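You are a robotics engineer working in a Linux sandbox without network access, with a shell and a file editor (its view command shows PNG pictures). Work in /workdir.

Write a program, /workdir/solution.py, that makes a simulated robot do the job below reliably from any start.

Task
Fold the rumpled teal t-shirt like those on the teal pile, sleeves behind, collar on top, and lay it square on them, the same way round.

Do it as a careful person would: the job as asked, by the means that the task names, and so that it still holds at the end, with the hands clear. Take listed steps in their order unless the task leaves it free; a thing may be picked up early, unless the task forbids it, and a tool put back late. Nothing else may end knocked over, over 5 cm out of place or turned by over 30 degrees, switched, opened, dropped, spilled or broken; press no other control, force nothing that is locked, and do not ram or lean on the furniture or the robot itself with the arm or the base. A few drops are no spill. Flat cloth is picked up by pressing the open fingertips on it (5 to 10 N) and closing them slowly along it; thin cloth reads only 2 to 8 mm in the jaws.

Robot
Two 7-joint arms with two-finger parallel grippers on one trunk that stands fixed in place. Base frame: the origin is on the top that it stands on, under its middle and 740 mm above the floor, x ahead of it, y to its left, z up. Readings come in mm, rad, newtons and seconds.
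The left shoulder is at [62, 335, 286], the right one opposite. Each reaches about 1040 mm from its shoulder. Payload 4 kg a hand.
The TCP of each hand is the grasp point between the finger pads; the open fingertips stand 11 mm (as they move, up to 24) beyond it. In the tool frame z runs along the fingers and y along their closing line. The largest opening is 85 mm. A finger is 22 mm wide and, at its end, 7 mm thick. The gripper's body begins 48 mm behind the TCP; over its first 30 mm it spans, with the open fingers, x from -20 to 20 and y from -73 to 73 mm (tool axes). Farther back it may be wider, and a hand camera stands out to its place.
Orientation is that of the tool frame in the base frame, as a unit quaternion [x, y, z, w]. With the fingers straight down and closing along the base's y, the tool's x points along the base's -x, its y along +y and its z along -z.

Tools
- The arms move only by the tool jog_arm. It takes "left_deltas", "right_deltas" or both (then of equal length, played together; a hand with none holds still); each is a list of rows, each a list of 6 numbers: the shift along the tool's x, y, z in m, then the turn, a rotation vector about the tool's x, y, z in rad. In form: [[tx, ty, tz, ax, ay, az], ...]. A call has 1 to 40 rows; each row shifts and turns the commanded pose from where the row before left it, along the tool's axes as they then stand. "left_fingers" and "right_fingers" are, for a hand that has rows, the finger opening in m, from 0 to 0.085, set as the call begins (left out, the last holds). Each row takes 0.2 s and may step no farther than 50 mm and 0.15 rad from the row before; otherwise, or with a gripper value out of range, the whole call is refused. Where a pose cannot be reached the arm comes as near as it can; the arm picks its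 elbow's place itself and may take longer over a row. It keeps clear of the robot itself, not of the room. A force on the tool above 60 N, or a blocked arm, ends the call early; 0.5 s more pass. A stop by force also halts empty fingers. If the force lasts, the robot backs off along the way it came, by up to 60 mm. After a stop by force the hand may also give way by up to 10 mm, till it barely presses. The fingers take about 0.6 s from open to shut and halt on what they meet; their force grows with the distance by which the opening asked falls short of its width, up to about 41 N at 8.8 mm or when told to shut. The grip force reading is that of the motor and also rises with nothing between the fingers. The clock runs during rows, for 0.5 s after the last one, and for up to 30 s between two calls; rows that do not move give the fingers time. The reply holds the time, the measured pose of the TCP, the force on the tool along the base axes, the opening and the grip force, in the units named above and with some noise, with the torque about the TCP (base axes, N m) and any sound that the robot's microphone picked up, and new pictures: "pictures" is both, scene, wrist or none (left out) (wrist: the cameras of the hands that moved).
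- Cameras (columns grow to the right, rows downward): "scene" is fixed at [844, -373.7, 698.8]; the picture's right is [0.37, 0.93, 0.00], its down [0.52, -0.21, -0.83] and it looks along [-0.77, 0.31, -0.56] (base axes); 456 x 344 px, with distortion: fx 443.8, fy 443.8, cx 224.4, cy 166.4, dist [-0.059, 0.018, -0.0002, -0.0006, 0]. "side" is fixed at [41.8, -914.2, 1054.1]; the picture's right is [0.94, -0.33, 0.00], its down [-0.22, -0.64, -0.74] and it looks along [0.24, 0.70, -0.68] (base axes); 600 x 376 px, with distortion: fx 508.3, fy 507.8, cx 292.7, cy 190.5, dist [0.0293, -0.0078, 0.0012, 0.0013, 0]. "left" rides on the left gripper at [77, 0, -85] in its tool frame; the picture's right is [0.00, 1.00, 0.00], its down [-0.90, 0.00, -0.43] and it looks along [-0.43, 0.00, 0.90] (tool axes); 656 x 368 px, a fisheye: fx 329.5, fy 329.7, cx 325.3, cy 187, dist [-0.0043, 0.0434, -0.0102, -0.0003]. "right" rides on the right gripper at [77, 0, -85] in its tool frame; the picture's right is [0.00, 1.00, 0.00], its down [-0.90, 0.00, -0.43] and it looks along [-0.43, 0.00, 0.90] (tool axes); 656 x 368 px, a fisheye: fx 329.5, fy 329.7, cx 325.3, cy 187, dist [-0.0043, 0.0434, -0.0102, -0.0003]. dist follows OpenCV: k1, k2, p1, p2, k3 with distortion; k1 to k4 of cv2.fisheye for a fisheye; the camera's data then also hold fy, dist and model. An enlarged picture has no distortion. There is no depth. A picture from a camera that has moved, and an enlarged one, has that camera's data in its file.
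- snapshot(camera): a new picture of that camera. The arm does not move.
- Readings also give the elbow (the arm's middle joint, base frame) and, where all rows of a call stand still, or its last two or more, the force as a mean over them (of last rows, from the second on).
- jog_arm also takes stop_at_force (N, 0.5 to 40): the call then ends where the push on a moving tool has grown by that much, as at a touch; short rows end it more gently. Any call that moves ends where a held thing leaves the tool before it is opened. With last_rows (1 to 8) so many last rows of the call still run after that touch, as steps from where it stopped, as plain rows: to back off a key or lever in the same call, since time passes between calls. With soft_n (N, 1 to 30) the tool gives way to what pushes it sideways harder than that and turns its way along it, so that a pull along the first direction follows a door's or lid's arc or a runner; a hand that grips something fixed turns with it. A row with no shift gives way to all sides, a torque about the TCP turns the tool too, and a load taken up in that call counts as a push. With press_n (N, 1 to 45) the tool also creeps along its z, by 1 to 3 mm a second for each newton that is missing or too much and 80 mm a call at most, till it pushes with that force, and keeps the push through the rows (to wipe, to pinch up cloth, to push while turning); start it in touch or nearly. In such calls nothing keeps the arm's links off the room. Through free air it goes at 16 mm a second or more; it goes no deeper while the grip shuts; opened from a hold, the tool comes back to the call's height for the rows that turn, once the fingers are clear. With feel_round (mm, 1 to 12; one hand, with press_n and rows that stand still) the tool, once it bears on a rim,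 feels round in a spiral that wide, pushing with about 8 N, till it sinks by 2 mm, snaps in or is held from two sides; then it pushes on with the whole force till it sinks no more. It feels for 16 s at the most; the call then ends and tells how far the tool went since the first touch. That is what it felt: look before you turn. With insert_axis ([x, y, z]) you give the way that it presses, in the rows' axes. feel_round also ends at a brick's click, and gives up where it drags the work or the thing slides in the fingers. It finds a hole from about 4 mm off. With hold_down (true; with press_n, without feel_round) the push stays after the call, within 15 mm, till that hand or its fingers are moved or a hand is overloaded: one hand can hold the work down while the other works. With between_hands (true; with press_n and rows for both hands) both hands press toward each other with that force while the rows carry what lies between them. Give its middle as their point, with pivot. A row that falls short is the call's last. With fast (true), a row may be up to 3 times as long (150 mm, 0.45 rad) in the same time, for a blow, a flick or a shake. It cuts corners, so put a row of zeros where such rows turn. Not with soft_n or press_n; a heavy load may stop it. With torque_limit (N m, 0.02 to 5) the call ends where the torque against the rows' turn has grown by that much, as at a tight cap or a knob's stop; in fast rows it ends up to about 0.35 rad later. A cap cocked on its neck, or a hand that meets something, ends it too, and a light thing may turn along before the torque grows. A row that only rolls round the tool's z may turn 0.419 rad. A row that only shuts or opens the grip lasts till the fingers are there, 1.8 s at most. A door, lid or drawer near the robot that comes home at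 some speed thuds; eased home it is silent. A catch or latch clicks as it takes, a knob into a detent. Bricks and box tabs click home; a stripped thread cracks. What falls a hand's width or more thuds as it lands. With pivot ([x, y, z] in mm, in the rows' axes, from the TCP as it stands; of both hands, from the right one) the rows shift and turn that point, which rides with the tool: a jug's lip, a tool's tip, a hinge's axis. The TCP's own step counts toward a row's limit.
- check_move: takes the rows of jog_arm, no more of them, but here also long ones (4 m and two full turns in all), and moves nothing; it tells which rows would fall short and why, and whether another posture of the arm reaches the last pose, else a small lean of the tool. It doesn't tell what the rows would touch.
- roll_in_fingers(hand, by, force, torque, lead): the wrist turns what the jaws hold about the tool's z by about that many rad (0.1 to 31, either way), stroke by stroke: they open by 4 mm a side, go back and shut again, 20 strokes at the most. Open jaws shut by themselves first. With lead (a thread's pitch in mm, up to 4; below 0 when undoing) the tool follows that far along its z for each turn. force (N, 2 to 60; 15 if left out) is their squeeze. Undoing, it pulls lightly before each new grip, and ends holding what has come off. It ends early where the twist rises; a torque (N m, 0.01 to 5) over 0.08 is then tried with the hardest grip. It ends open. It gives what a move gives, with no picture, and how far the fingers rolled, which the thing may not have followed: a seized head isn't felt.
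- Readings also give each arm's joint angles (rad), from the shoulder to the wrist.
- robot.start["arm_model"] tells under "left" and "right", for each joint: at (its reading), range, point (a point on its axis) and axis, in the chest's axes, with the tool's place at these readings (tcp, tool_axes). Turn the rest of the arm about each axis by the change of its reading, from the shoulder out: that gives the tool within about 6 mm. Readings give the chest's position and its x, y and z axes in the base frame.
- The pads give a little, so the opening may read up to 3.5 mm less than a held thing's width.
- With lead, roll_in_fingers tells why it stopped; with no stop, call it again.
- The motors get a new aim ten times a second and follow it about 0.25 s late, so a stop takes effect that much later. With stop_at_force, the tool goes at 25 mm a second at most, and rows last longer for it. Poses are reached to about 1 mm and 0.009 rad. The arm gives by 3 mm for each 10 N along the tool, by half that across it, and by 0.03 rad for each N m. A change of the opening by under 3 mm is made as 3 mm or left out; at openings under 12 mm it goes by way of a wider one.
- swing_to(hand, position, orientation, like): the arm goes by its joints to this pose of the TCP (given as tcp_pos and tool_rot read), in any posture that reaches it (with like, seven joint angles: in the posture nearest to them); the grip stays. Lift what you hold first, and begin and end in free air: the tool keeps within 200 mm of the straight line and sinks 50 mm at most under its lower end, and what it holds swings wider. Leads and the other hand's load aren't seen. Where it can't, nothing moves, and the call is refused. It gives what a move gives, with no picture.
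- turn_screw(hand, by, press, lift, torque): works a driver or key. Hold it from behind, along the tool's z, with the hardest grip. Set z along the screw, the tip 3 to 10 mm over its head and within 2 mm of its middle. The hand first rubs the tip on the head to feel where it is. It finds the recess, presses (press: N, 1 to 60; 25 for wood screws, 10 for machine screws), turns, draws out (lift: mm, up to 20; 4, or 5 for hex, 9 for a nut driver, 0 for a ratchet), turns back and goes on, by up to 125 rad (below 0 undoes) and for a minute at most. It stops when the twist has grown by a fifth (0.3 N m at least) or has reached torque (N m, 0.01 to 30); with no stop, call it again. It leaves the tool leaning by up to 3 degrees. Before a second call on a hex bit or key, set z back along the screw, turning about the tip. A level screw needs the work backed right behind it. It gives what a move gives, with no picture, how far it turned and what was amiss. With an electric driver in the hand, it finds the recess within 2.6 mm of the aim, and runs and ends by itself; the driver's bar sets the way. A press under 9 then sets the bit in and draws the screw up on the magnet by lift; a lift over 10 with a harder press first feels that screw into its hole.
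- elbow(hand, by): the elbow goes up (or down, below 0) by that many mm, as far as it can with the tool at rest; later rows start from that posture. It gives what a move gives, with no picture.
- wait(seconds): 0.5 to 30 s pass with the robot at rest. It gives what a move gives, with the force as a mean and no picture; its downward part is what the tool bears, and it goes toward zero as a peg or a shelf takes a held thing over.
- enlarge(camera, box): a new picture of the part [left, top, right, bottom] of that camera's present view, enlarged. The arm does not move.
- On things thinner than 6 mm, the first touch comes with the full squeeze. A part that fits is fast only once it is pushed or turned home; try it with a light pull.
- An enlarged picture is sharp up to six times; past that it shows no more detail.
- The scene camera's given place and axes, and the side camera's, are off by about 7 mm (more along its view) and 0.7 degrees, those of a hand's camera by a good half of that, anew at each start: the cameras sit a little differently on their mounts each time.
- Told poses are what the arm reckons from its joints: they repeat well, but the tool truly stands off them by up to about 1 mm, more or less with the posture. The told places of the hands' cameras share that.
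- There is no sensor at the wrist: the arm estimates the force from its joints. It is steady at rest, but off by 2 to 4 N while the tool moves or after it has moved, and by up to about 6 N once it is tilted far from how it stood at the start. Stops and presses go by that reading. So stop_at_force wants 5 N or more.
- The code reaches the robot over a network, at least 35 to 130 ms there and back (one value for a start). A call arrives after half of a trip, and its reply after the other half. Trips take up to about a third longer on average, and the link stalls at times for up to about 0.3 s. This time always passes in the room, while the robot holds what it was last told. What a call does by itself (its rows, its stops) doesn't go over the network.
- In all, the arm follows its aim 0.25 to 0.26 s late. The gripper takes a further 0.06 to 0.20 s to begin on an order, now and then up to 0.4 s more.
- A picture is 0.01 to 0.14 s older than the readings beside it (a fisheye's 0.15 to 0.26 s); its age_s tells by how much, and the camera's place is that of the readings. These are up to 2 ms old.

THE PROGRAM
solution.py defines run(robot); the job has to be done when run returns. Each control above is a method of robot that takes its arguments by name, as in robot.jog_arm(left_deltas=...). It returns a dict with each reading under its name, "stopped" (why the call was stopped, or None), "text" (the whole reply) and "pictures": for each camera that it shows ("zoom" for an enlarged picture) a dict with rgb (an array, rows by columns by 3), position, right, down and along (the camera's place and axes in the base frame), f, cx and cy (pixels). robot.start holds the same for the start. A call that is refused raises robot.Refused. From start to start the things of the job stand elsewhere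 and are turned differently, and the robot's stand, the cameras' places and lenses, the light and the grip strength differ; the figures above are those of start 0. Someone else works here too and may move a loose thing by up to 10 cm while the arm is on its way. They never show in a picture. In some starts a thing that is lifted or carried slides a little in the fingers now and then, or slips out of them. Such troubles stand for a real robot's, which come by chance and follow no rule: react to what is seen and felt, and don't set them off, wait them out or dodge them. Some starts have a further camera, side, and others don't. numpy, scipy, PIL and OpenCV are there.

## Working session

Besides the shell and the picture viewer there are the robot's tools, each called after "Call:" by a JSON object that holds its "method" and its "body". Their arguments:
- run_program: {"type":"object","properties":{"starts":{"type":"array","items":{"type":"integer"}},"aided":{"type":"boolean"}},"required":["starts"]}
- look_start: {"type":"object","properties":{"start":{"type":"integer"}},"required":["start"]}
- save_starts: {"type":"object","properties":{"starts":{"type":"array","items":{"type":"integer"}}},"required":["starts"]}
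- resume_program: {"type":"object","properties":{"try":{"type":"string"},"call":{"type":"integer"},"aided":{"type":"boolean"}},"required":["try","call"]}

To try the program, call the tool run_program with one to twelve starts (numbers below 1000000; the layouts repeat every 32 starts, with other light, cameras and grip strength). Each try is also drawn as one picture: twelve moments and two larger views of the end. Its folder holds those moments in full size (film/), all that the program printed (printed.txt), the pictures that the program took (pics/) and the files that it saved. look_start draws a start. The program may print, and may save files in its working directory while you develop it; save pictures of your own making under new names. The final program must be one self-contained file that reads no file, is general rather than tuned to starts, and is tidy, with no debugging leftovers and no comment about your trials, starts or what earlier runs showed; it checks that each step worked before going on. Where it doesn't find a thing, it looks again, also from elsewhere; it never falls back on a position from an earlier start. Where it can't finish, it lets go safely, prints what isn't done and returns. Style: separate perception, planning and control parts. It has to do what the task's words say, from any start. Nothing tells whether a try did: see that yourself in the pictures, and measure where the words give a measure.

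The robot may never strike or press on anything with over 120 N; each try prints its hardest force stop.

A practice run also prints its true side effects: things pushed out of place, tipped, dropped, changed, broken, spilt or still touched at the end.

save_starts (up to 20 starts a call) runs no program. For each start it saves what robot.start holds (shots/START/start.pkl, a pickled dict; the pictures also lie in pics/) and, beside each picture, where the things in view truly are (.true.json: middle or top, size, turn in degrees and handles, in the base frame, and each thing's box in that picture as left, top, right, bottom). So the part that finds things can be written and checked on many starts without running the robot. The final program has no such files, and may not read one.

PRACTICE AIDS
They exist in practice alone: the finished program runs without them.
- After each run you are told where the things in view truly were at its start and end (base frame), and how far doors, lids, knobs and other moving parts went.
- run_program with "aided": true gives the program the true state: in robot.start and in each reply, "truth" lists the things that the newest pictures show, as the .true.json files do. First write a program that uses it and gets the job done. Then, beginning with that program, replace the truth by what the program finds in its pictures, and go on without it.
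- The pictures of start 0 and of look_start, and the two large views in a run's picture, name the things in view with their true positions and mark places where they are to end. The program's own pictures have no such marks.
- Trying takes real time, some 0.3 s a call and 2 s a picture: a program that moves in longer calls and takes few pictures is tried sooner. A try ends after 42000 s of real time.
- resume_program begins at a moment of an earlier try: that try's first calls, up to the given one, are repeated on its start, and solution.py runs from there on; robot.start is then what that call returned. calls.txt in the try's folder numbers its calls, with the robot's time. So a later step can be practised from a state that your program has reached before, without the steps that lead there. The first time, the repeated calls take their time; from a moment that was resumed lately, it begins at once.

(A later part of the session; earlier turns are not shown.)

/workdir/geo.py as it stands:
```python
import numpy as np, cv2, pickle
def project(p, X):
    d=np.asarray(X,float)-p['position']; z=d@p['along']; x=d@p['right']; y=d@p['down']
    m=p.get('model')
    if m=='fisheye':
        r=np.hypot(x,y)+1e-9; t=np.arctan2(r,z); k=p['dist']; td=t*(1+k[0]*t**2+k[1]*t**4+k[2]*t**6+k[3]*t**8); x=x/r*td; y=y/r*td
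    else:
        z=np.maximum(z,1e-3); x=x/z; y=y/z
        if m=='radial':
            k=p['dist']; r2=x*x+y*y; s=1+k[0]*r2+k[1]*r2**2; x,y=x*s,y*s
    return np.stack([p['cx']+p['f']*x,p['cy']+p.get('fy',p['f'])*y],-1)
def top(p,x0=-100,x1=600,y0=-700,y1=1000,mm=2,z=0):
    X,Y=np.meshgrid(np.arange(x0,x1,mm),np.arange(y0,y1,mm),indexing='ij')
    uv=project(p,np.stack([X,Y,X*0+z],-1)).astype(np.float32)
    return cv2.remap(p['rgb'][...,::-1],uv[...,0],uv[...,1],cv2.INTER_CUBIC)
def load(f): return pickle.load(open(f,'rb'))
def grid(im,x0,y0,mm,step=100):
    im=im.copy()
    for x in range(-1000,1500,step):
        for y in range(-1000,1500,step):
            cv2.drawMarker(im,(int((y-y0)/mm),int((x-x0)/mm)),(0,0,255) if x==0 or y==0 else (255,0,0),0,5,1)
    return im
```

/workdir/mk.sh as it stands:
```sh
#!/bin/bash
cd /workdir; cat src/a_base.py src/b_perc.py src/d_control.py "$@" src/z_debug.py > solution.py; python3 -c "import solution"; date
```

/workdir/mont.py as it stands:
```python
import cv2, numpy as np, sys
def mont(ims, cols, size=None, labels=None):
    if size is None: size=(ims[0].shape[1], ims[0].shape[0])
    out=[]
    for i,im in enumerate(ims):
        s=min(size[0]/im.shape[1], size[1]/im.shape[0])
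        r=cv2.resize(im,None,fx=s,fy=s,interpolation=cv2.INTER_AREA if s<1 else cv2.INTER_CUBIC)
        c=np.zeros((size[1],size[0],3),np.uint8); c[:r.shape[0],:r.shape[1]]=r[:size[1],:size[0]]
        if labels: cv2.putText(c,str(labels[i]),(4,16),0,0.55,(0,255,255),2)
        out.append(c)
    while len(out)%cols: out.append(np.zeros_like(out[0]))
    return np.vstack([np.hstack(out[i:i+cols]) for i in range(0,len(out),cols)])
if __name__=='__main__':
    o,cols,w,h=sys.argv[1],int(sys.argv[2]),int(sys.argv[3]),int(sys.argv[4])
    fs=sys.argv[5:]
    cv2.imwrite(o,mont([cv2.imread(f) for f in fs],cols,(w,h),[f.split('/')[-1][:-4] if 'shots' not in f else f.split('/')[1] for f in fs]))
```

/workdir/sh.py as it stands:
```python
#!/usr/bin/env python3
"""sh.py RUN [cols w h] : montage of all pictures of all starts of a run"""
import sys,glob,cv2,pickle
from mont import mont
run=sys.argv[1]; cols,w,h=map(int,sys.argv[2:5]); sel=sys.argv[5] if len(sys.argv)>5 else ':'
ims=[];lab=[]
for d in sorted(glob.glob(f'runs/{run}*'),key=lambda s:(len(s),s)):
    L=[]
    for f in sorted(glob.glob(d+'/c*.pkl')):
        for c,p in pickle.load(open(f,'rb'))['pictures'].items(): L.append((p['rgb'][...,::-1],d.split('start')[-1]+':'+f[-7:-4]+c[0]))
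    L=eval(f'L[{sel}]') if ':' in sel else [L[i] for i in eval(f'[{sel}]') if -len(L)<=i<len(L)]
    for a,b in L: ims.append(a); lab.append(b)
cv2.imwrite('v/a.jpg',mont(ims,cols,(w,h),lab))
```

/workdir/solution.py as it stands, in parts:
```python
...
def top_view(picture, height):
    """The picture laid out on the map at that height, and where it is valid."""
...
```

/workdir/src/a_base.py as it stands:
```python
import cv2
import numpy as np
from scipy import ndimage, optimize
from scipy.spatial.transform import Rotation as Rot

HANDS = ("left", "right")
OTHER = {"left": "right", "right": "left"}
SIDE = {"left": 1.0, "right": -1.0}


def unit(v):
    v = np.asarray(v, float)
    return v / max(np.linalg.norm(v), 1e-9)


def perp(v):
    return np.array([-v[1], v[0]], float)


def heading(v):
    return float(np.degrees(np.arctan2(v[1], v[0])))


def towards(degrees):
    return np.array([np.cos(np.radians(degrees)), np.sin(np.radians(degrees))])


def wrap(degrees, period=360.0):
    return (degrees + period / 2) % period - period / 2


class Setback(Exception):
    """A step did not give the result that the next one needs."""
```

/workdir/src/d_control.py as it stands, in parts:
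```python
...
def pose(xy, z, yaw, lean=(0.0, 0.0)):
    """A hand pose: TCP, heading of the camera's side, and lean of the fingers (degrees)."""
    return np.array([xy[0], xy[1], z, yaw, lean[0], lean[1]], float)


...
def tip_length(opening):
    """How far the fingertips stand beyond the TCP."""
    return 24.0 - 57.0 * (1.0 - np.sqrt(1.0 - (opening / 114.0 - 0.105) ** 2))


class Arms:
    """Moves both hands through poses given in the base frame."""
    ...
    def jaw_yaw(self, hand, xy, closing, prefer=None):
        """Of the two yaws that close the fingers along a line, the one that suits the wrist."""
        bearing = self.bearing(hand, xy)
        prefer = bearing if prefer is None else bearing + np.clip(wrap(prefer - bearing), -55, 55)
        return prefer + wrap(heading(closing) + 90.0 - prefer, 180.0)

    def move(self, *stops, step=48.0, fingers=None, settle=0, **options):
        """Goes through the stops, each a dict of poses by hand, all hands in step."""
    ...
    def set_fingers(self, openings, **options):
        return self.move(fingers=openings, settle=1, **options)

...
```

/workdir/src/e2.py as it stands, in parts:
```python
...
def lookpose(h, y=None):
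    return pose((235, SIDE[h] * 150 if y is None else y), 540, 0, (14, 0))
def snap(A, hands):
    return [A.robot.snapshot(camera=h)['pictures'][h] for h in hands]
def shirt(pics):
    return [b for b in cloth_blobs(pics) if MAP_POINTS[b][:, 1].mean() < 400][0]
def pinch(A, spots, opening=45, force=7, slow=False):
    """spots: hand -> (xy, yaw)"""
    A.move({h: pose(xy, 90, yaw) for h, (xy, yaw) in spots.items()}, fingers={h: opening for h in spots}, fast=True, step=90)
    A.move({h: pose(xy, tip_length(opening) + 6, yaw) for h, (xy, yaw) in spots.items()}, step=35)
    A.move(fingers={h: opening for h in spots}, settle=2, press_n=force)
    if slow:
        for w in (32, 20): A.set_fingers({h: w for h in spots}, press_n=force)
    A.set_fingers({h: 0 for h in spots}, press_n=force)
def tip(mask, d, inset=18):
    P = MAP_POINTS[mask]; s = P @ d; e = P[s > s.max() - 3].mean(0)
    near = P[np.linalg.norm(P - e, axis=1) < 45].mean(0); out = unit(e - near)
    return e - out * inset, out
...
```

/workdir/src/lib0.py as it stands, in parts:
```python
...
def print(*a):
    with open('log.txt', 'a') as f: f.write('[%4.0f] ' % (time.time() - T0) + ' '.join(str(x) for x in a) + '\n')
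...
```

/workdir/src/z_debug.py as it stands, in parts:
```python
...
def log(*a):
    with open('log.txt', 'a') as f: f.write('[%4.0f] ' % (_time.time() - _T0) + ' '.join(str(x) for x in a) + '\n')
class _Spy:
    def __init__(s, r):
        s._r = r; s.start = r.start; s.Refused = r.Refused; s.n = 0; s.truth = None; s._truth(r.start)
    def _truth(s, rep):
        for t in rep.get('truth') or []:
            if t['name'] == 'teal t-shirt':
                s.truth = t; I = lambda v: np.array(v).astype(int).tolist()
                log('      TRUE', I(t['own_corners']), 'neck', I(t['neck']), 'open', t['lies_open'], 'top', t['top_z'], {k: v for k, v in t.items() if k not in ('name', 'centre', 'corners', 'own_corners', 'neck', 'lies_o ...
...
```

View /workdir/v/a.jpg

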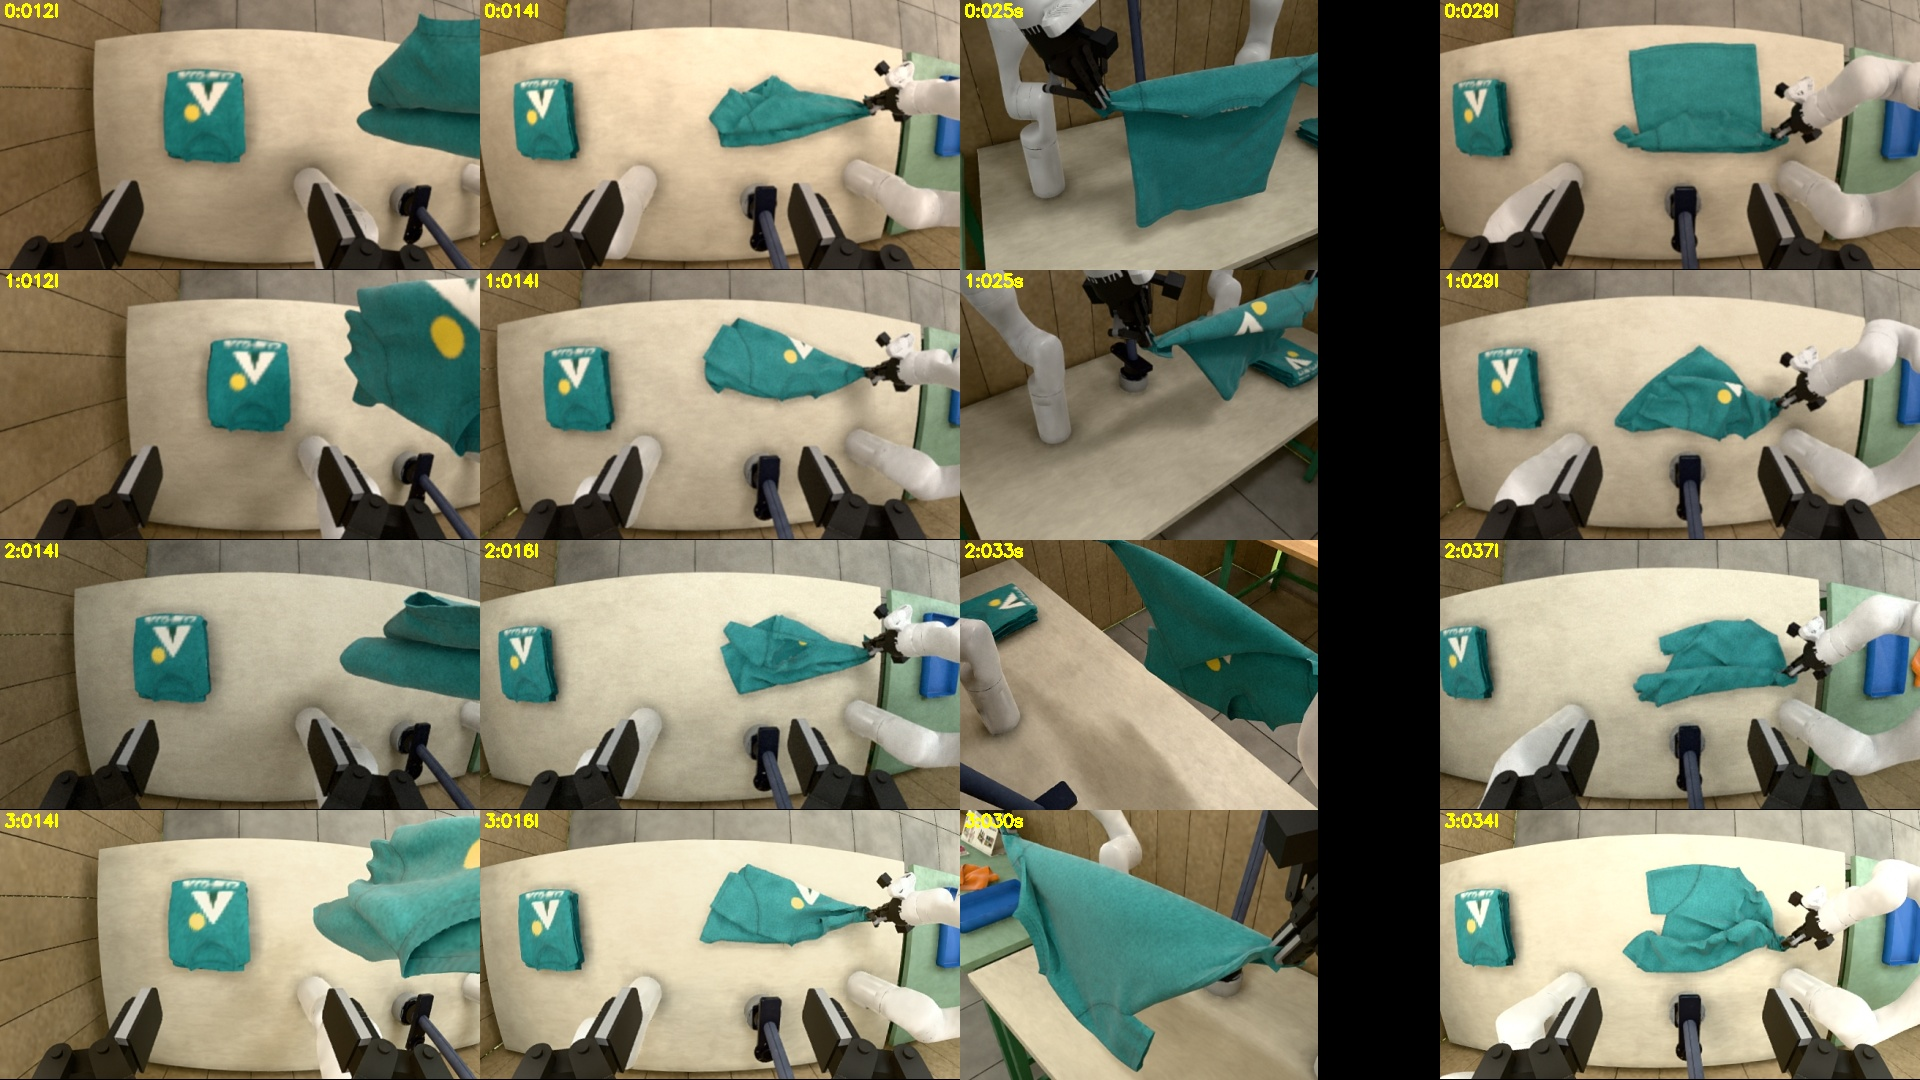

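```bash
cd /workdir; sed -n '1,/^def run/p' src/e2.py | head -n -1 > src/e_common.py; cat > src/e3.py <<'E'
def run(robot):
    A = Arms(robot)
    A.set_fingers({'right': 85})
    A.move({'right': pose(A.aim['right'], 200, 0)}, {h: lookpose(h) for h in HANDS}, fast=True, step=90)
    m = shirt(snap(A, HANDS))
    spots = {}
    for h in HANDS:
        p, out = tip(m, unit([1, SIDE[h] * 0.6]), 22); spots[h] = (p, A.jaw_yaw(h, p, [1, 0]))
    pinch(A, spots)
    D = np.linalg.norm((A.aim['left'] - A.aim['right'])[:3]); log('D', D)
    both = lambda x, z, lean=0: {h: pose((x, SIDE[h] * D / 2), z, 0, (lean, 0)) for h in HANDS}
    A.move(both(400, 150), both(460, 530), settle=2); snap(A, ['scene'])
    A.move(both(540, 520), both(540, 300), both(400, 100, -10), both(75, 35, -35)); snap(A, ['scene'])
    A.set_fingers({h: 60 for h in HANDS})
    A.move(both(130, 150, -30), {h: lookpose(h) for h in HANDS}, fast=True, step=90, fingers={h: 85 for h in HANDS})
    snap(A, HANDS)
    A.move({'left': lookpose('left', 330), 'right': pose((240, 0), 560, 0, (22, 0))}, fast=True, step=90)
    snap(A, ['right']); robot.enlarge(camera='right', box=[150, 10, 500, 360])
    robot.wait(seconds=3)
E
python3 - <<'E'
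s=open('/workdir/src/z_debug.py').read()
s=s.replace("s._truth(r.start)\n","s._truth(r.start)\n        if 'arm_model' not in s.start or 'left_tcp_pos' not in s.start:\n            s.start = dict(s.wait(seconds=0.5)); s.start['arm_model'] = {h: {'point': [0, [62.5, SIDE[h] * 334.8, 0]]} for h in HANDS}\n",1)
open('/workdir/src/z_debug.py','w').write(s)
E
./mk.sh src/e_common.py src/e3.py
```

```text
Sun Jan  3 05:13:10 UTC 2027
```

Call:
{"method": "resume_program", "body": {"try": "runs/006_start0", "call": 28, "aided": true}}

```text
start 0: the program ran to its end; ended at 88 s after 20 calls; force stops 0; side effects: none; picture: runs/007_start0/film.png
truly, at the start (base frame, mm): teal t-shirt middle [222.0, -108.0, 33.0], its own corners (two of the hem, then the upper outer ends) [[233.0, -58.0, 35.0], [249.0, -77.0, 1.0], [227.0, -148.0, 1.0], [163.0, -3.0, 11.0]], the middle of its top edge [160.0, -121.0, 2.0], 17% lying open
truly, at the end (base frame, mm): teal t-shirt middle [278.0, -29.0, 5.0], its own corners (two of the hem, then the upper outer ends) [[90.0, -229.0, 14.0], [94.0, 76.0, 23.0], [374.0, 182.0, 26.0], [406.0, -179.0, 20.0]], the middle of its top edge [488.0, -7.0, 1.0], 78% lying open
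```

```bash
cd /workdir; cat runs/007*/log.txt; ./sh.py 007 3 600 400 '0,2,3,4,6,7'
```

```text
[ 326]       TRUE [[429, -196, 2], [409, 140, 2], [185, 180, 9], [196, -243, 40]] neck [247, -69, 6] open 0.58 top 76.0 
[ 334]   #1 jog_arm t=58.9 | r [201, -247, 58] F[0, 0, 0] w85.2 
[ 336]   #2 jog_arm t=61.7 | l [236, 150, 539] F[-1, -1, 0] w84.8 | r [237, -149, 539] F[1, 1, -1] w85.2 
[ 337]       TRUE [[429, -196, 2], [409, 140, 2], [185, 180, 9], [192, -302, 5]] neck [247, -69, 6] open 0.6 top 37.0 
[ 339]   #5 jog_arm t=64.1 | l [394, 129, 89] F[0, 0, 0] w44.8 | r [418, -168, 88] F[-1, -1, 1] w45.2 
[ 341]   #6 jog_arm t=65.1 | l [394, 130, 26] F[0, 0, 0] w44.8 | r [416, -168, 25] F[2, -1, 1] w45.2 
[ 346]   #7 jog_arm t=66.0 | l [395, 130, 24] F[0, 2, 6] w45.2 | r [417, -168, 24] F[2, -2, 6] w45.2 
[ 359]   #8 jog_arm t=67.6 | l [394, 129, 26] F[-2, 0, 6] w3.2 | r [417, -167, 27] F[0, -1, 7] w2.8 
[ 359] D 297.16106743649976
[ 397]   #9 jog_arm t=73.0 | l [458, 148, 528] F[-1, -2, 0] w2.8 | r [458, -148, 528] F[-1, 1, 1] w2.4 
[ 398]       TRUE [[447, -152, 502], [450, 146, 507], [457, 177, 132], [455, -161, 121]] neck [490, -13, 50] open 0.13 top 525.0 
[ 428]   #11 jog_arm t=77.7 | l [75, 148, 32] F[0, -4, 0] w3.2 | r [74, -150, 33] F[2, -1, 6] w2.4 
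[ 429]       TRUE [[49, -159, 22], [54, 149, 25], [388, 187, 26], [406, -179, 20]] neck [490, -8, 0] open 0.83 top 33.0 
[ 440]   #13 jog_arm t=79.5 | l [75, 148, 32] F[-1, 0, -1] w59.6 | r [74, -150, 33] F[0, -2, 3] w60.4 
[ 454]   #14 jog_arm t=81.9 | l [233, 148, 537] F[2, 1, 0] w85.2 | r [233, -150, 538] F[1, -1, 1] w85.2 
[ 455]       TRUE [[90, -229, 14], [94, 76, 23], [374, 182, 26], [406, -179, 20]] neck [488, -7, 1] open 0.78 top 33.0 
[ 457]   #17 jog_arm t=84.1 | l [232, 328, 538] F[-1, -1, 1] w85.2 | r [238, -2, 558] F[-1, 0, 0] w85.2 
[ 458]       TRUE [[90, -229, 14], [94, 76, 23], [374, 182, 26], [406, -179, 20]] neck [488, -7, 1] open 0.78 top 33.0 
[ 459]       TRUE [[90, -229, 14], [94, 76, 23], [374, 182, 26], [406, -179, 20]] neck [488, -7, 1] open 0.78 top 33.0 
[ 461]   #20 wait t=87.8 | l [232, 328, 538] F[-1, -2, 1] w85.2 | r [238, -1, 558] F[-1, 1, 0] w85.2 
```

View /workdir/v/a.jpg

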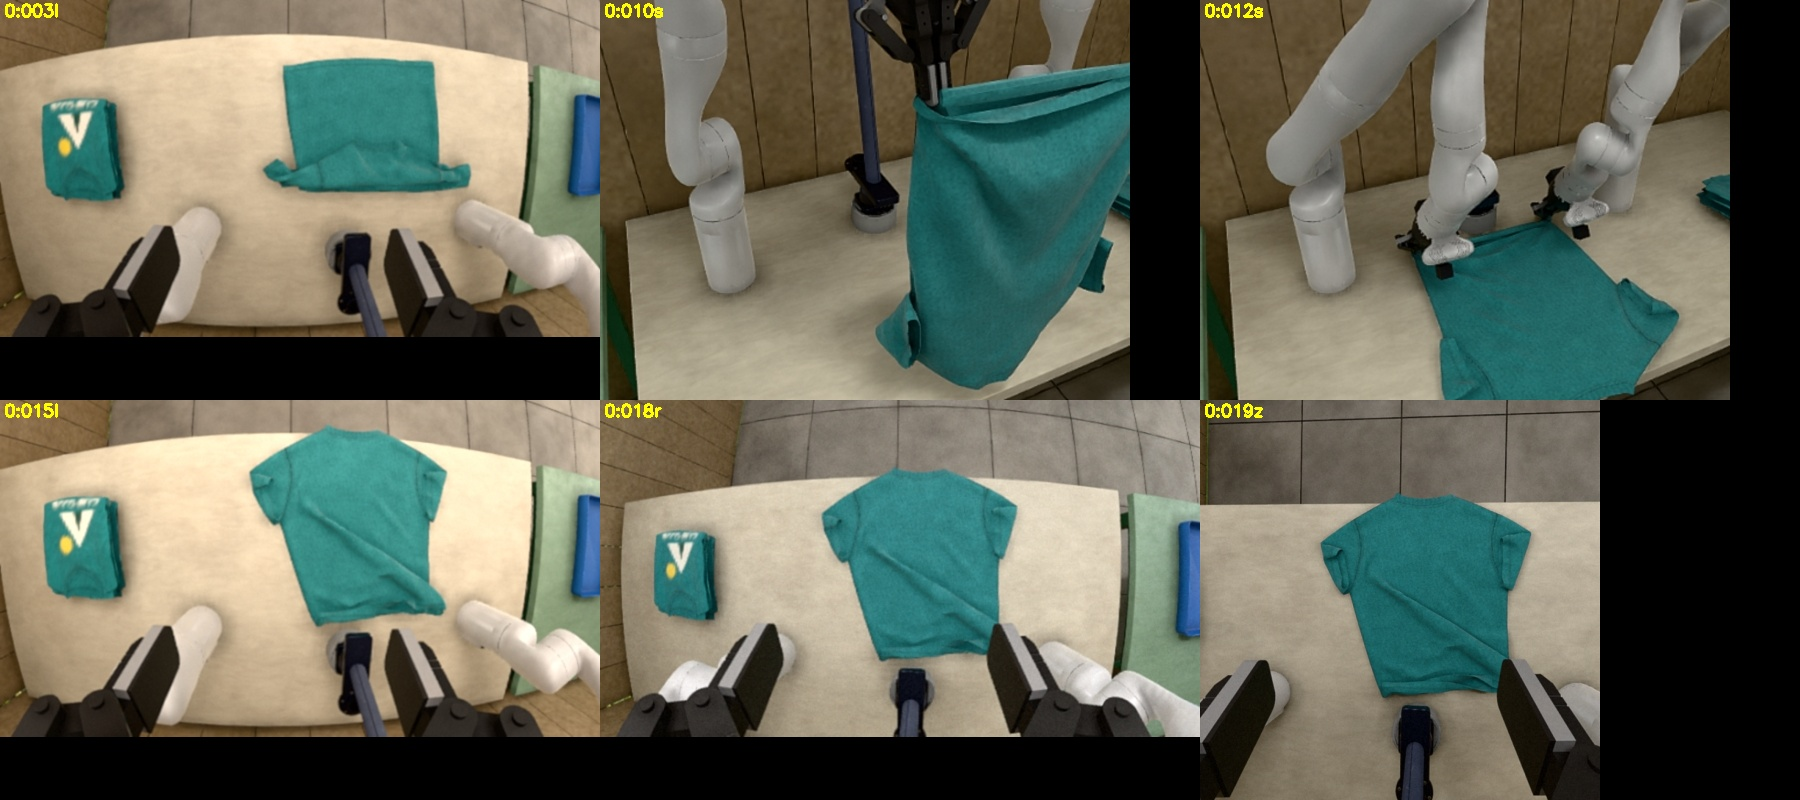

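```bash
cd /workdir; sed -n '27,42p' runs/007_start0/calls.txt | tr '\n' ';'; cat > tv.py <<'E'
#!/usr/bin/env python3
"""tv.py RUN cols mm sel [x0 x1 y0 y1 z]: top views of hand pictures"""
import sys,glob,cv2,pickle,numpy as np
from mont import mont
from geo import *
run=sys.argv[1]; cols=int(sys.argv[2]); mm=float(sys.argv[3]); sel=sys.argv[4]
x0,x1,y0,y1,z=map(float,sys.argv[5:10]) if len(sys.argv)>5 else (-20,560,-340,340,5)
ims=[];lab=[]
for d in sorted([d for r in run.split(',') for d in glob.glob(f'runs/{r}' if 'start' in r else f'runs/{r}*')],key=lambda s:(s[:8],len(s),s)):
    L=[]
    for f in sorted(glob.glob(d+'/c*.pkl')):
        D=pickle.load(open(f,'rb'))
        for c,p in D['pictures'].items():
            if c not in('scene','side'): L.append((p,D['truth'],d.split('start')[-1]+':'+f[-7:-4]+c[0]))
    L=eval(f'L[{sel}]') if ':' in sel else [L[i] for i in eval(f'[{sel}]') if -len(L)<=i<len(L)]
    for p,tr,b in L:
        im=grid(top(p,x0,x1,y0,y1,mm,z),x0,y0,mm)
        for t in tr or []:
            if t['name']=='teal t-shirt':
                for k,c in enumerate(t['own_corners']+[t['neck']]): cv2.circle(im,(int((c[1]-y0)/mm),int((c[0]-x0)/mm)),3,[(0,0,255),(0,0,255),(0,255,255),(0,255,255),(255,0,255)][k],1)
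        ims.append(im); lab.append(b)
cv2.imwrite('v/a.jpg',mont(ims,cols,None,lab))
E
chmod +x tv.py; ./tv.py 007 2 1 '2,-1'
```

```text
27 54.6 s jog_arm;28 57.5 s jog_arm;29 58.9 s jog_arm;30 61.7 s jog_arm;31 61.7 s snapshot;32 61.8 s snapshot;33 64.1 s jog_arm;34 65.1 s jog_arm;35 66.0 s jog_arm;36 67.6 s jog_arm;37 73.0 s jog_arm;38 73.0 s snapshot;39 77.7 s jog_arm;40 77.8 s snapshot;41 79.5 s jog_arm;42 81.9 s jog_arm;
```

View /workdir/v/a.jpg

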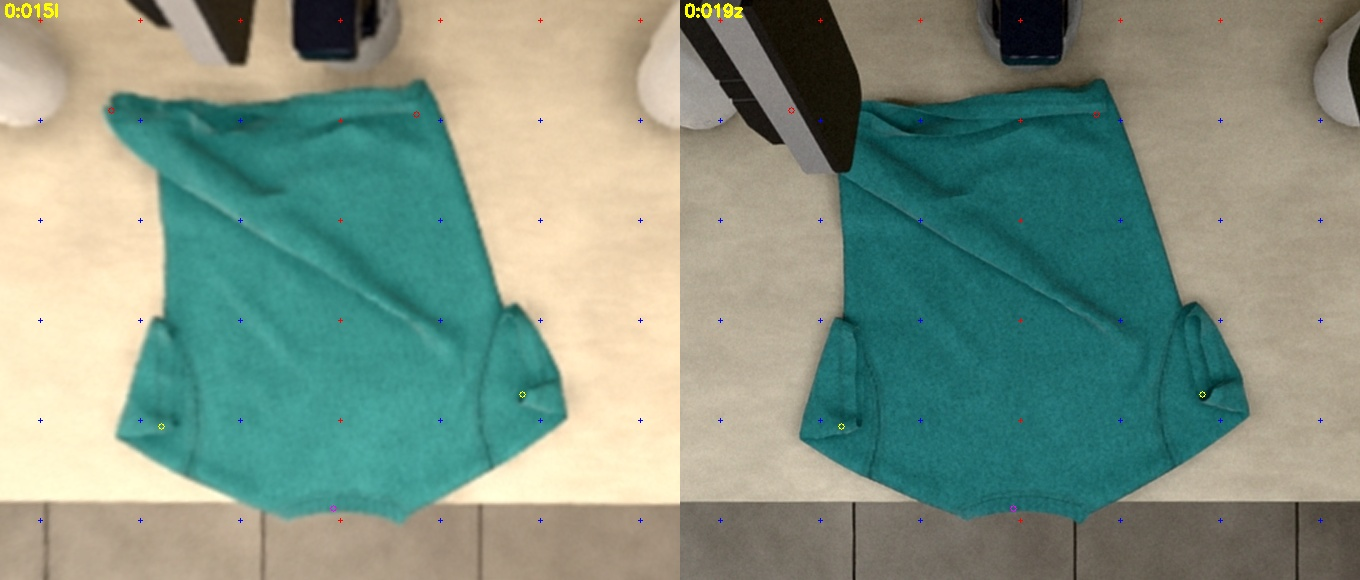

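```bash
cd /workdir; cat > src/e3.py <<'E'
def run(robot):
    A = Arms(robot)
    for x, op, force in ((420, (20, 30), 7), (360, (45, 60), 7), (300, (20, 30), 12), (240, (30, 45), 4)):
        at = lambda z: {h: pose((x, SIDE[h] * 95), z if z > 0 else tip_length(o) + 5, 0) for h, o in zip(HANDS, op)}
        f = dict(zip(HANDS, op))
        A.move(at(70), at(0), fingers=f)
        A.move(fingers=f, settle=3, press_n=force)
        A.set_fingers({h: 0 for h in HANDS}, press_n=force); snap(A, HANDS)
        A.move(at(55), at(27))
        A.set_fingers(f, press_n=5)
        A.move(at(90)); snap(A, HANDS)
    A.move({h: lookpose(h) for h in HANDS}, fingers={h: 85 for h in HANDS}); snap(A, ['right'])
E
./mk.sh src/e_common.py src/e3.py
```

```text
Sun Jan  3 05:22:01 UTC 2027
```

Call:
{"method": "resume_program", "body": {"try": "runs/007_start0", "call": 42}}

```text
start 0: the program ran to its end; ended at 133 s after 42 calls; force stops 0; side effects: none; picture: runs/008_start0/film.png
truly, at the start (base frame, mm): teal t-shirt middle [222.0, -108.0, 33.0], its own corners (two of the hem, then the upper outer ends) [[233.0, -58.0, 35.0], [249.0, -77.0, 1.0], [227.0, -148.0, 1.0], [163.0, -3.0, 11.0]], the middle of its top edge [160.0, -121.0, 2.0], 17% lying open
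truly, at the end (base frame, mm): teal t-shirt middle [282.0, -31.0, 6.0], its own corners (two of the hem, then the upper outer ends) [[104.0, -229.0, 13.0], [110.0, 83.0, 21.0], [377.0, 165.0, 24.0], [408.0, -168.0, 20.0]], the middle of its top edge [487.0, -18.0, 2.0], 74% lying open
```

```bash
cd /workdir; cat runs/008*/log.txt; ./sh.py 008 4 440 248 '0:16'
```

```text
[ 193]   #1 jog_arm t=85.0 | l [422, 95, 30] F[1, -2, -2] w20.4 | r [421, -96, 28] F[2, -1, 2] w29.6 
[ 202]   #2 jog_arm t=86.2 | l [422, 94, 26] F[-1, 0, 9] w20.4 | r [421, -96, 26] F[1, -1, 5] w30.0 
[ 254]   #3 jog_arm t=91.8 | l [422, 93, 26] F[-2, -1, 8] w2.4 | r [422, -94, 27] F[0, 1, 7] w3.2 
[ 266]   #6 jog_arm t=92.9 | l [420, 96, 26] F[3, -3, 8] w2.4 | r [420, -96, 27] F[2, 2, 5] w3.2 
[ 276]   #7 jog_arm t=94.0 | l [420, 97, 26] F[2, 0, 5] w20.0 | r [420, -97, 26] F[1, 0, 3] w30.0 
[ 282]   #8 jog_arm t=95.2 | l [419, 95, 87] F[0, 0, 1] w20.4 | r [419, -95, 88] F[0, 0, 1] w30.4 
[ 287]   #11 jog_arm t=96.5 | l [359, 95, 24] F[2, -1, 5] w45.6 | r [359, -95, 22] F[0, -2, 1] w60.4 
[ 296]   #12 jog_arm t=97.6 | l [359, 95, 24] F[1, 1, 8] w45.6 | r [359, -95, 21] F[0, -3, 5] w60.4 
[ 357]   #13 jog_arm t=103.2 | l [359, 93, 27] F[0, -2, 7] w7.2 | r [360, -92, 26] F[-1, 3, 6] w4.0 
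[ 377]   #16 jog_arm t=104.9 | l [360, 94, 27] F[0, -6, 5] w3.6 | r [360, -95, 27] F[0, 2, 8] w4.0 
[ 388]   #17 jog_arm t=106.2 | l [359, 98, 24] F[2, -1, 3] w44.8 | r [359, -99, 25] F[2, -1, 2] w60.0 
[ 393]   #18 jog_arm t=107.2 | l [360, 95, 89] F[0, 0, -1] w44.8 | r [360, -95, 90] F[0, 0, 0] w60.0 
[ 398]   #21 jog_arm t=108.6 | l [300, 95, 28] F[0, -2, 1] w19.6 | r [300, -95, 28] F[1, 0, 2] w30.0 
[ 407]   #22 jog_arm t=109.8 | l [300, 94, 26] F[-1, 1, 13] w20.0 | r [300, -95, 26] F[-1, -1, 11] w30.0 
[ 464]   #23 jog_arm t=115.3 | l [300, 94, 26] F[-1, -1, 12] w1.6 | r [300, -94, 26] F[2, -2, 11] w4.4 
[ 477]   #26 jog_arm t=116.4 | l [299, 95, 26] F[-4, -1, 16] w1.6 | r [300, -95, 26] F[-1, -3, 11] w4.4 
[ 486]   #27 jog_arm t=117.4 | l [300, 95, 27] F[1, 0, 6] w19.6 | r [300, -96, 26] F[1, -1, 5] w30.4 
[ 492]   #28 jog_arm t=118.3 | l [300, 96, 88] F[1, -2, -2] w19.6 | r [299, -95, 89] F[2, -1, 1] w30.4 
[ 499]   #31 jog_arm t=120.1 | l [239, 96, 27] F[1, -1, 0] w29.6 | r [240, -95, 26] F[0, -1, 2] w45.2 
[ 509]   #32 jog_arm t=121.3 | l [239, 96, 26] F[0, 0, 5] w29.6 | r [240, -95, 25] F[-1, -1, 3] w45.2 
[ 563]   #33 jog_arm t=126.8 | l [240, 95, 27] F[0, -2, 4] w3.6 | r [240, -94, 28] F[1, -2, 4] w6.0 
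[ 577]   #36 jog_arm t=127.9 | l [240, 95, 27] F[-1, -2, 7] w3.6 | r [240, -95, 28] F[1, -1, 4] w6.0 
[ 587]   #37 jog_arm t=129.1 | l [239, 96, 26] F[0, 0, 7] w29.6 | r [240, -96, 26] F[0, -1, 1] w44.8 
[ 592]   #38 jog_arm t=130.1 | l [240, 96, 88] F[1, 1, -1] w29.6 | r [240, -96, 90] F[1, -2, 0] w44.8 
[ 595]   #41 jog_arm t=132.9 | l [236, 151, 538] F[0, -2, 0] w85.2 | r [236, -150, 540] F[0, 1, 0] w84.8 
```

View /workdir/v/a.jpg

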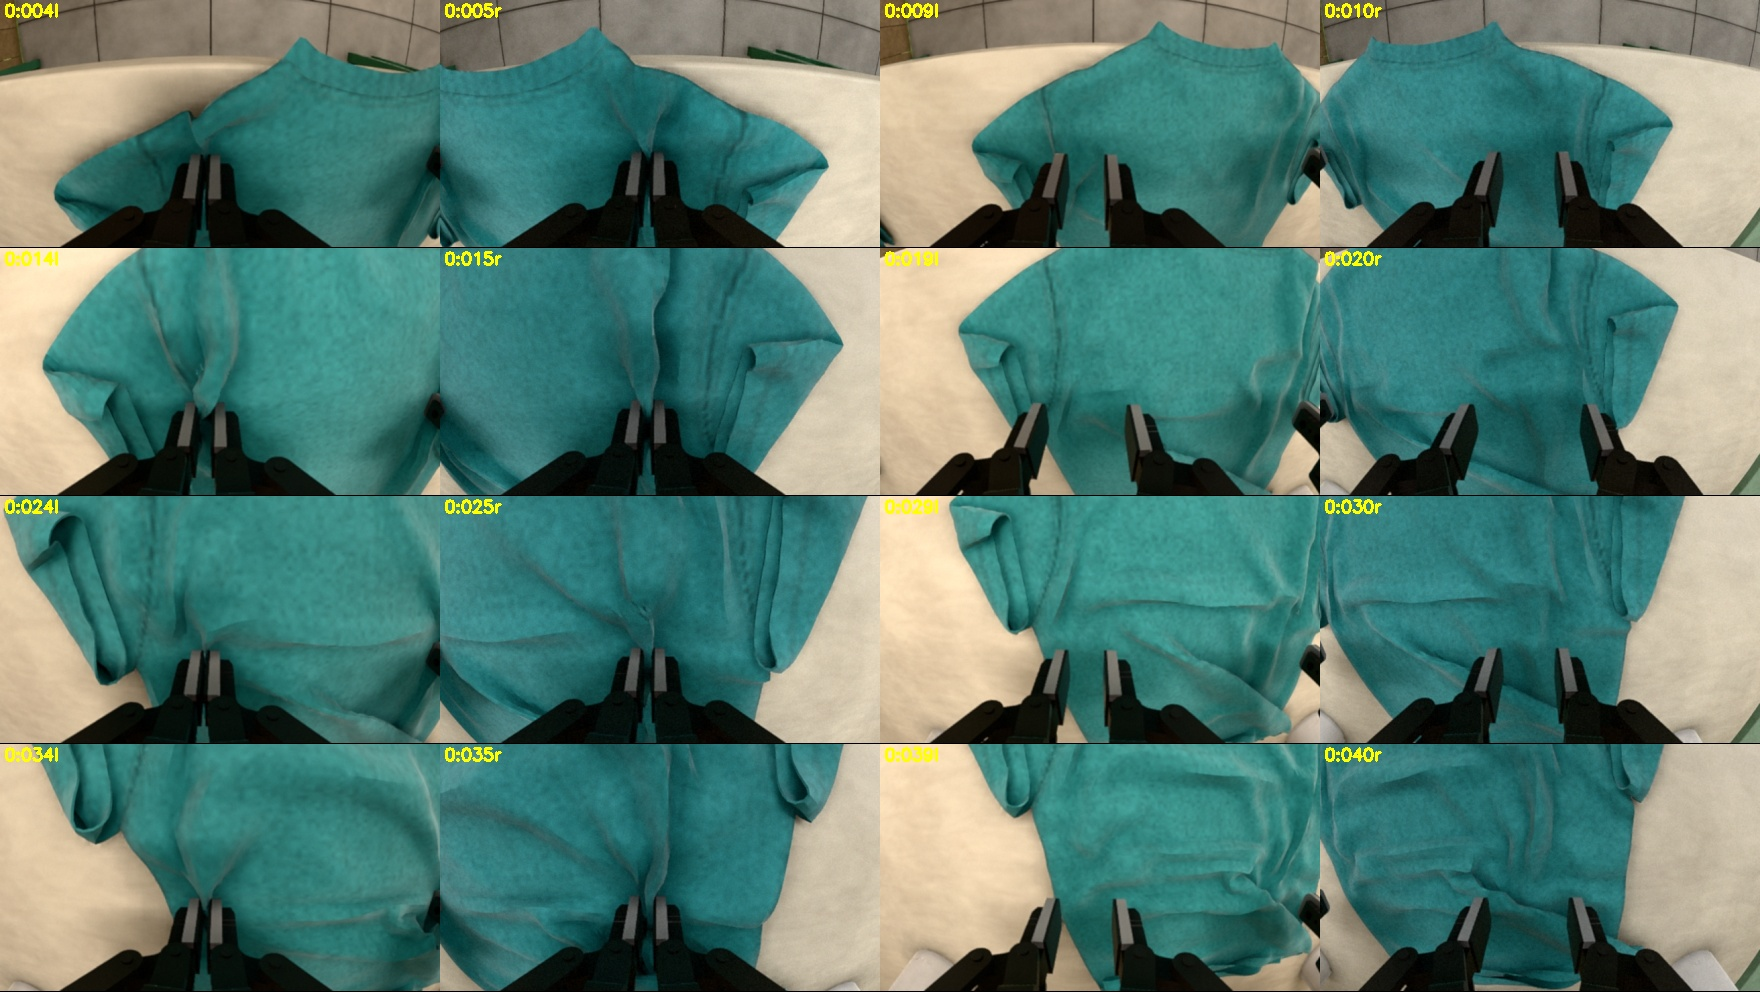

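```bash
cd /workdir; for i in 1 2 3; do grep -A14 ' D ' runs/006_start$i/log.txt | grep -v TRUE | tail -n 7 | head -4; done; sed -n '43,47p' runs/008_start0/calls.txt; python3 - <<'E'
from geo import *
import solution as S
out=[]
for k in range(4):
    a=load(f'runs/006_start{k}/c004.pkl')['pictures']['left']; b=load(f'runs/006_start{k}/c005.pkl')['pictures']['right']
    T=[];V=[]
    for p in (a,b):
        rgb,seen=S.top_view(p,0); g=np.log(rgb.astype(np.float32).sum(2)+30)
        T.append(cv2.GaussianBlur(g,(0,0),1.2)-cv2.GaussianBlur(g,(0,0),6)); V.append(seen)
    res=[]
    for i in range(20,270,40):
        for j in range(100,620,50):
            A=T[0][i:i+44,j:j+44]; B=T[1][i-14:i+58,j-14:j+58]
            if np.abs(A).max()>0.06 or np.abs(B).max()>0.06: continue
            r=cv2.matchTemplate(B,A,cv2.TM_CCOEFF_NORMED); _,m,_,l=cv2.minMaxLoc(r); res.append((round(m,2),(l[1]-14)*2,(l[0]-14)*2))
    print(k,res)
E
```

```text
[ 335]   #21 jog_arm t=53.7 | l [382, 230, 448] F[-1, 1, 1] w7.1 | r [382, -230, 448] F[2, 2, 1] w4.8 
[ 348]   #22 jog_arm t=54.9 | l [382, 239, 448] F[-1, -1, 2] w7.1 | r [382, -240, 448] F[1, 3, 0] w4.8 
[ 361]   #23 jog_arm t=56.1 | l [382, 249, 448] F[-1, -2, 1] w7.1 | r [382, -249, 448] F[2, 5, 1] w5.2 
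[ 376]   #24 jog_arm t=57.4 | l [381, 257, 448] F[-1, -5, 1] w7.6 | r [382, -258, 448] F[3, 6, 2] w5.2 
[ 318]   #29 jog_arm t=52.4 | l [380, 249, 448] F[-2, 2, 1] w3.2 | r [380, -250, 447] F[0, 1, -1] w3.6 
[ 336]   #30 jog_arm t=53.5 | l [380, 260, 448] F[-1, -1, 2] w3.2 | r [380, -259, 447] F[-1, 2, -1] w4.0 
[ 352]   #31 jog_arm t=54.7 | l [380, 270, 448] F[0, 0, 2] w3.2 | r [380, -269, 446] F[-1, 4, -1] w4.0 
[ 364]   #32 jog_arm t=55.8 | l [380, 278, 448] F[-1, -4, 1] w3.2 | r [380, -279, 447] F[0, 5, -1] w4.0 
[ 309]   #26 jog_arm t=55.3 | l [380, 248, 448] F[-1, 0, 0] w4.4 | r [381, -249, 447] F[-1, -2, 0] w6.0 
[ 321]   #27 jog_arm t=56.5 | l [380, 257, 448] F[-2, -1, 0] w4.4 | r [381, -258, 446] F[0, 0, 1] w6.0 
[ 335]   #28 jog_arm t=57.7 | l [380, 266, 448] F[-2, -4, -1] w4.4 | r [381, -268, 447] F[0, 1, 0] w6.0 
[ 349]   #29 jog_arm t=58.9 | l [380, 276, 448] F[-2, -4, 0] w4.4 | r [380, -277, 446] F[0, 2, 0] w6.0 
43 85.0 s jog_arm
44 86.2 s jog_arm
45 91.8 s jog_arm
46 91.8 s snapshot
47 91.9 s snapshot
0 [(0.73, 0, 4), (0.69, 4, 8), (0.76, 0, 4), (0.69, 0, 6), (0.65, 0, 6), (0.58, 6, 10), (0.56, 4, 6), (0.61, 0, 6), (0.79, 0, 6), (0.7, -2, 8)]
1 [(0.65, 0, -2), (0.78, 0, -2), (0.59, 2, -2), (0.82, 0, -2), (0.81, 0, -2), (0.79, 0, 0), (0.7, 4, 0), (0.74, 2, -2), (0.83, 2, -2), (0.77, 0, 0)]
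2 [(0.76, 2, -18), (0.78, 4, -12), (0.78, 4, -20), (0.76, 4, -18), (0.74, 4, -14), (0.69, 4, -14), (0.75, 4, -14), (0.75, 6, -22), (0.63, 6, -18), (0.77, 4, -14), (0.58, 6, -12), (0.81, 4, -12), (0.71, 6, -12)]
3 [(0.85, 10, 12), (0.79, 8, 10), (0.8, 4, 2), (0.87, 4, 0), (0.71, 2, 0), (0.75, 8, 12), (0.78, 6, 8), (0.68, 4, 2), (0.83, 2, 2), (0.84, 2, 0)]
```

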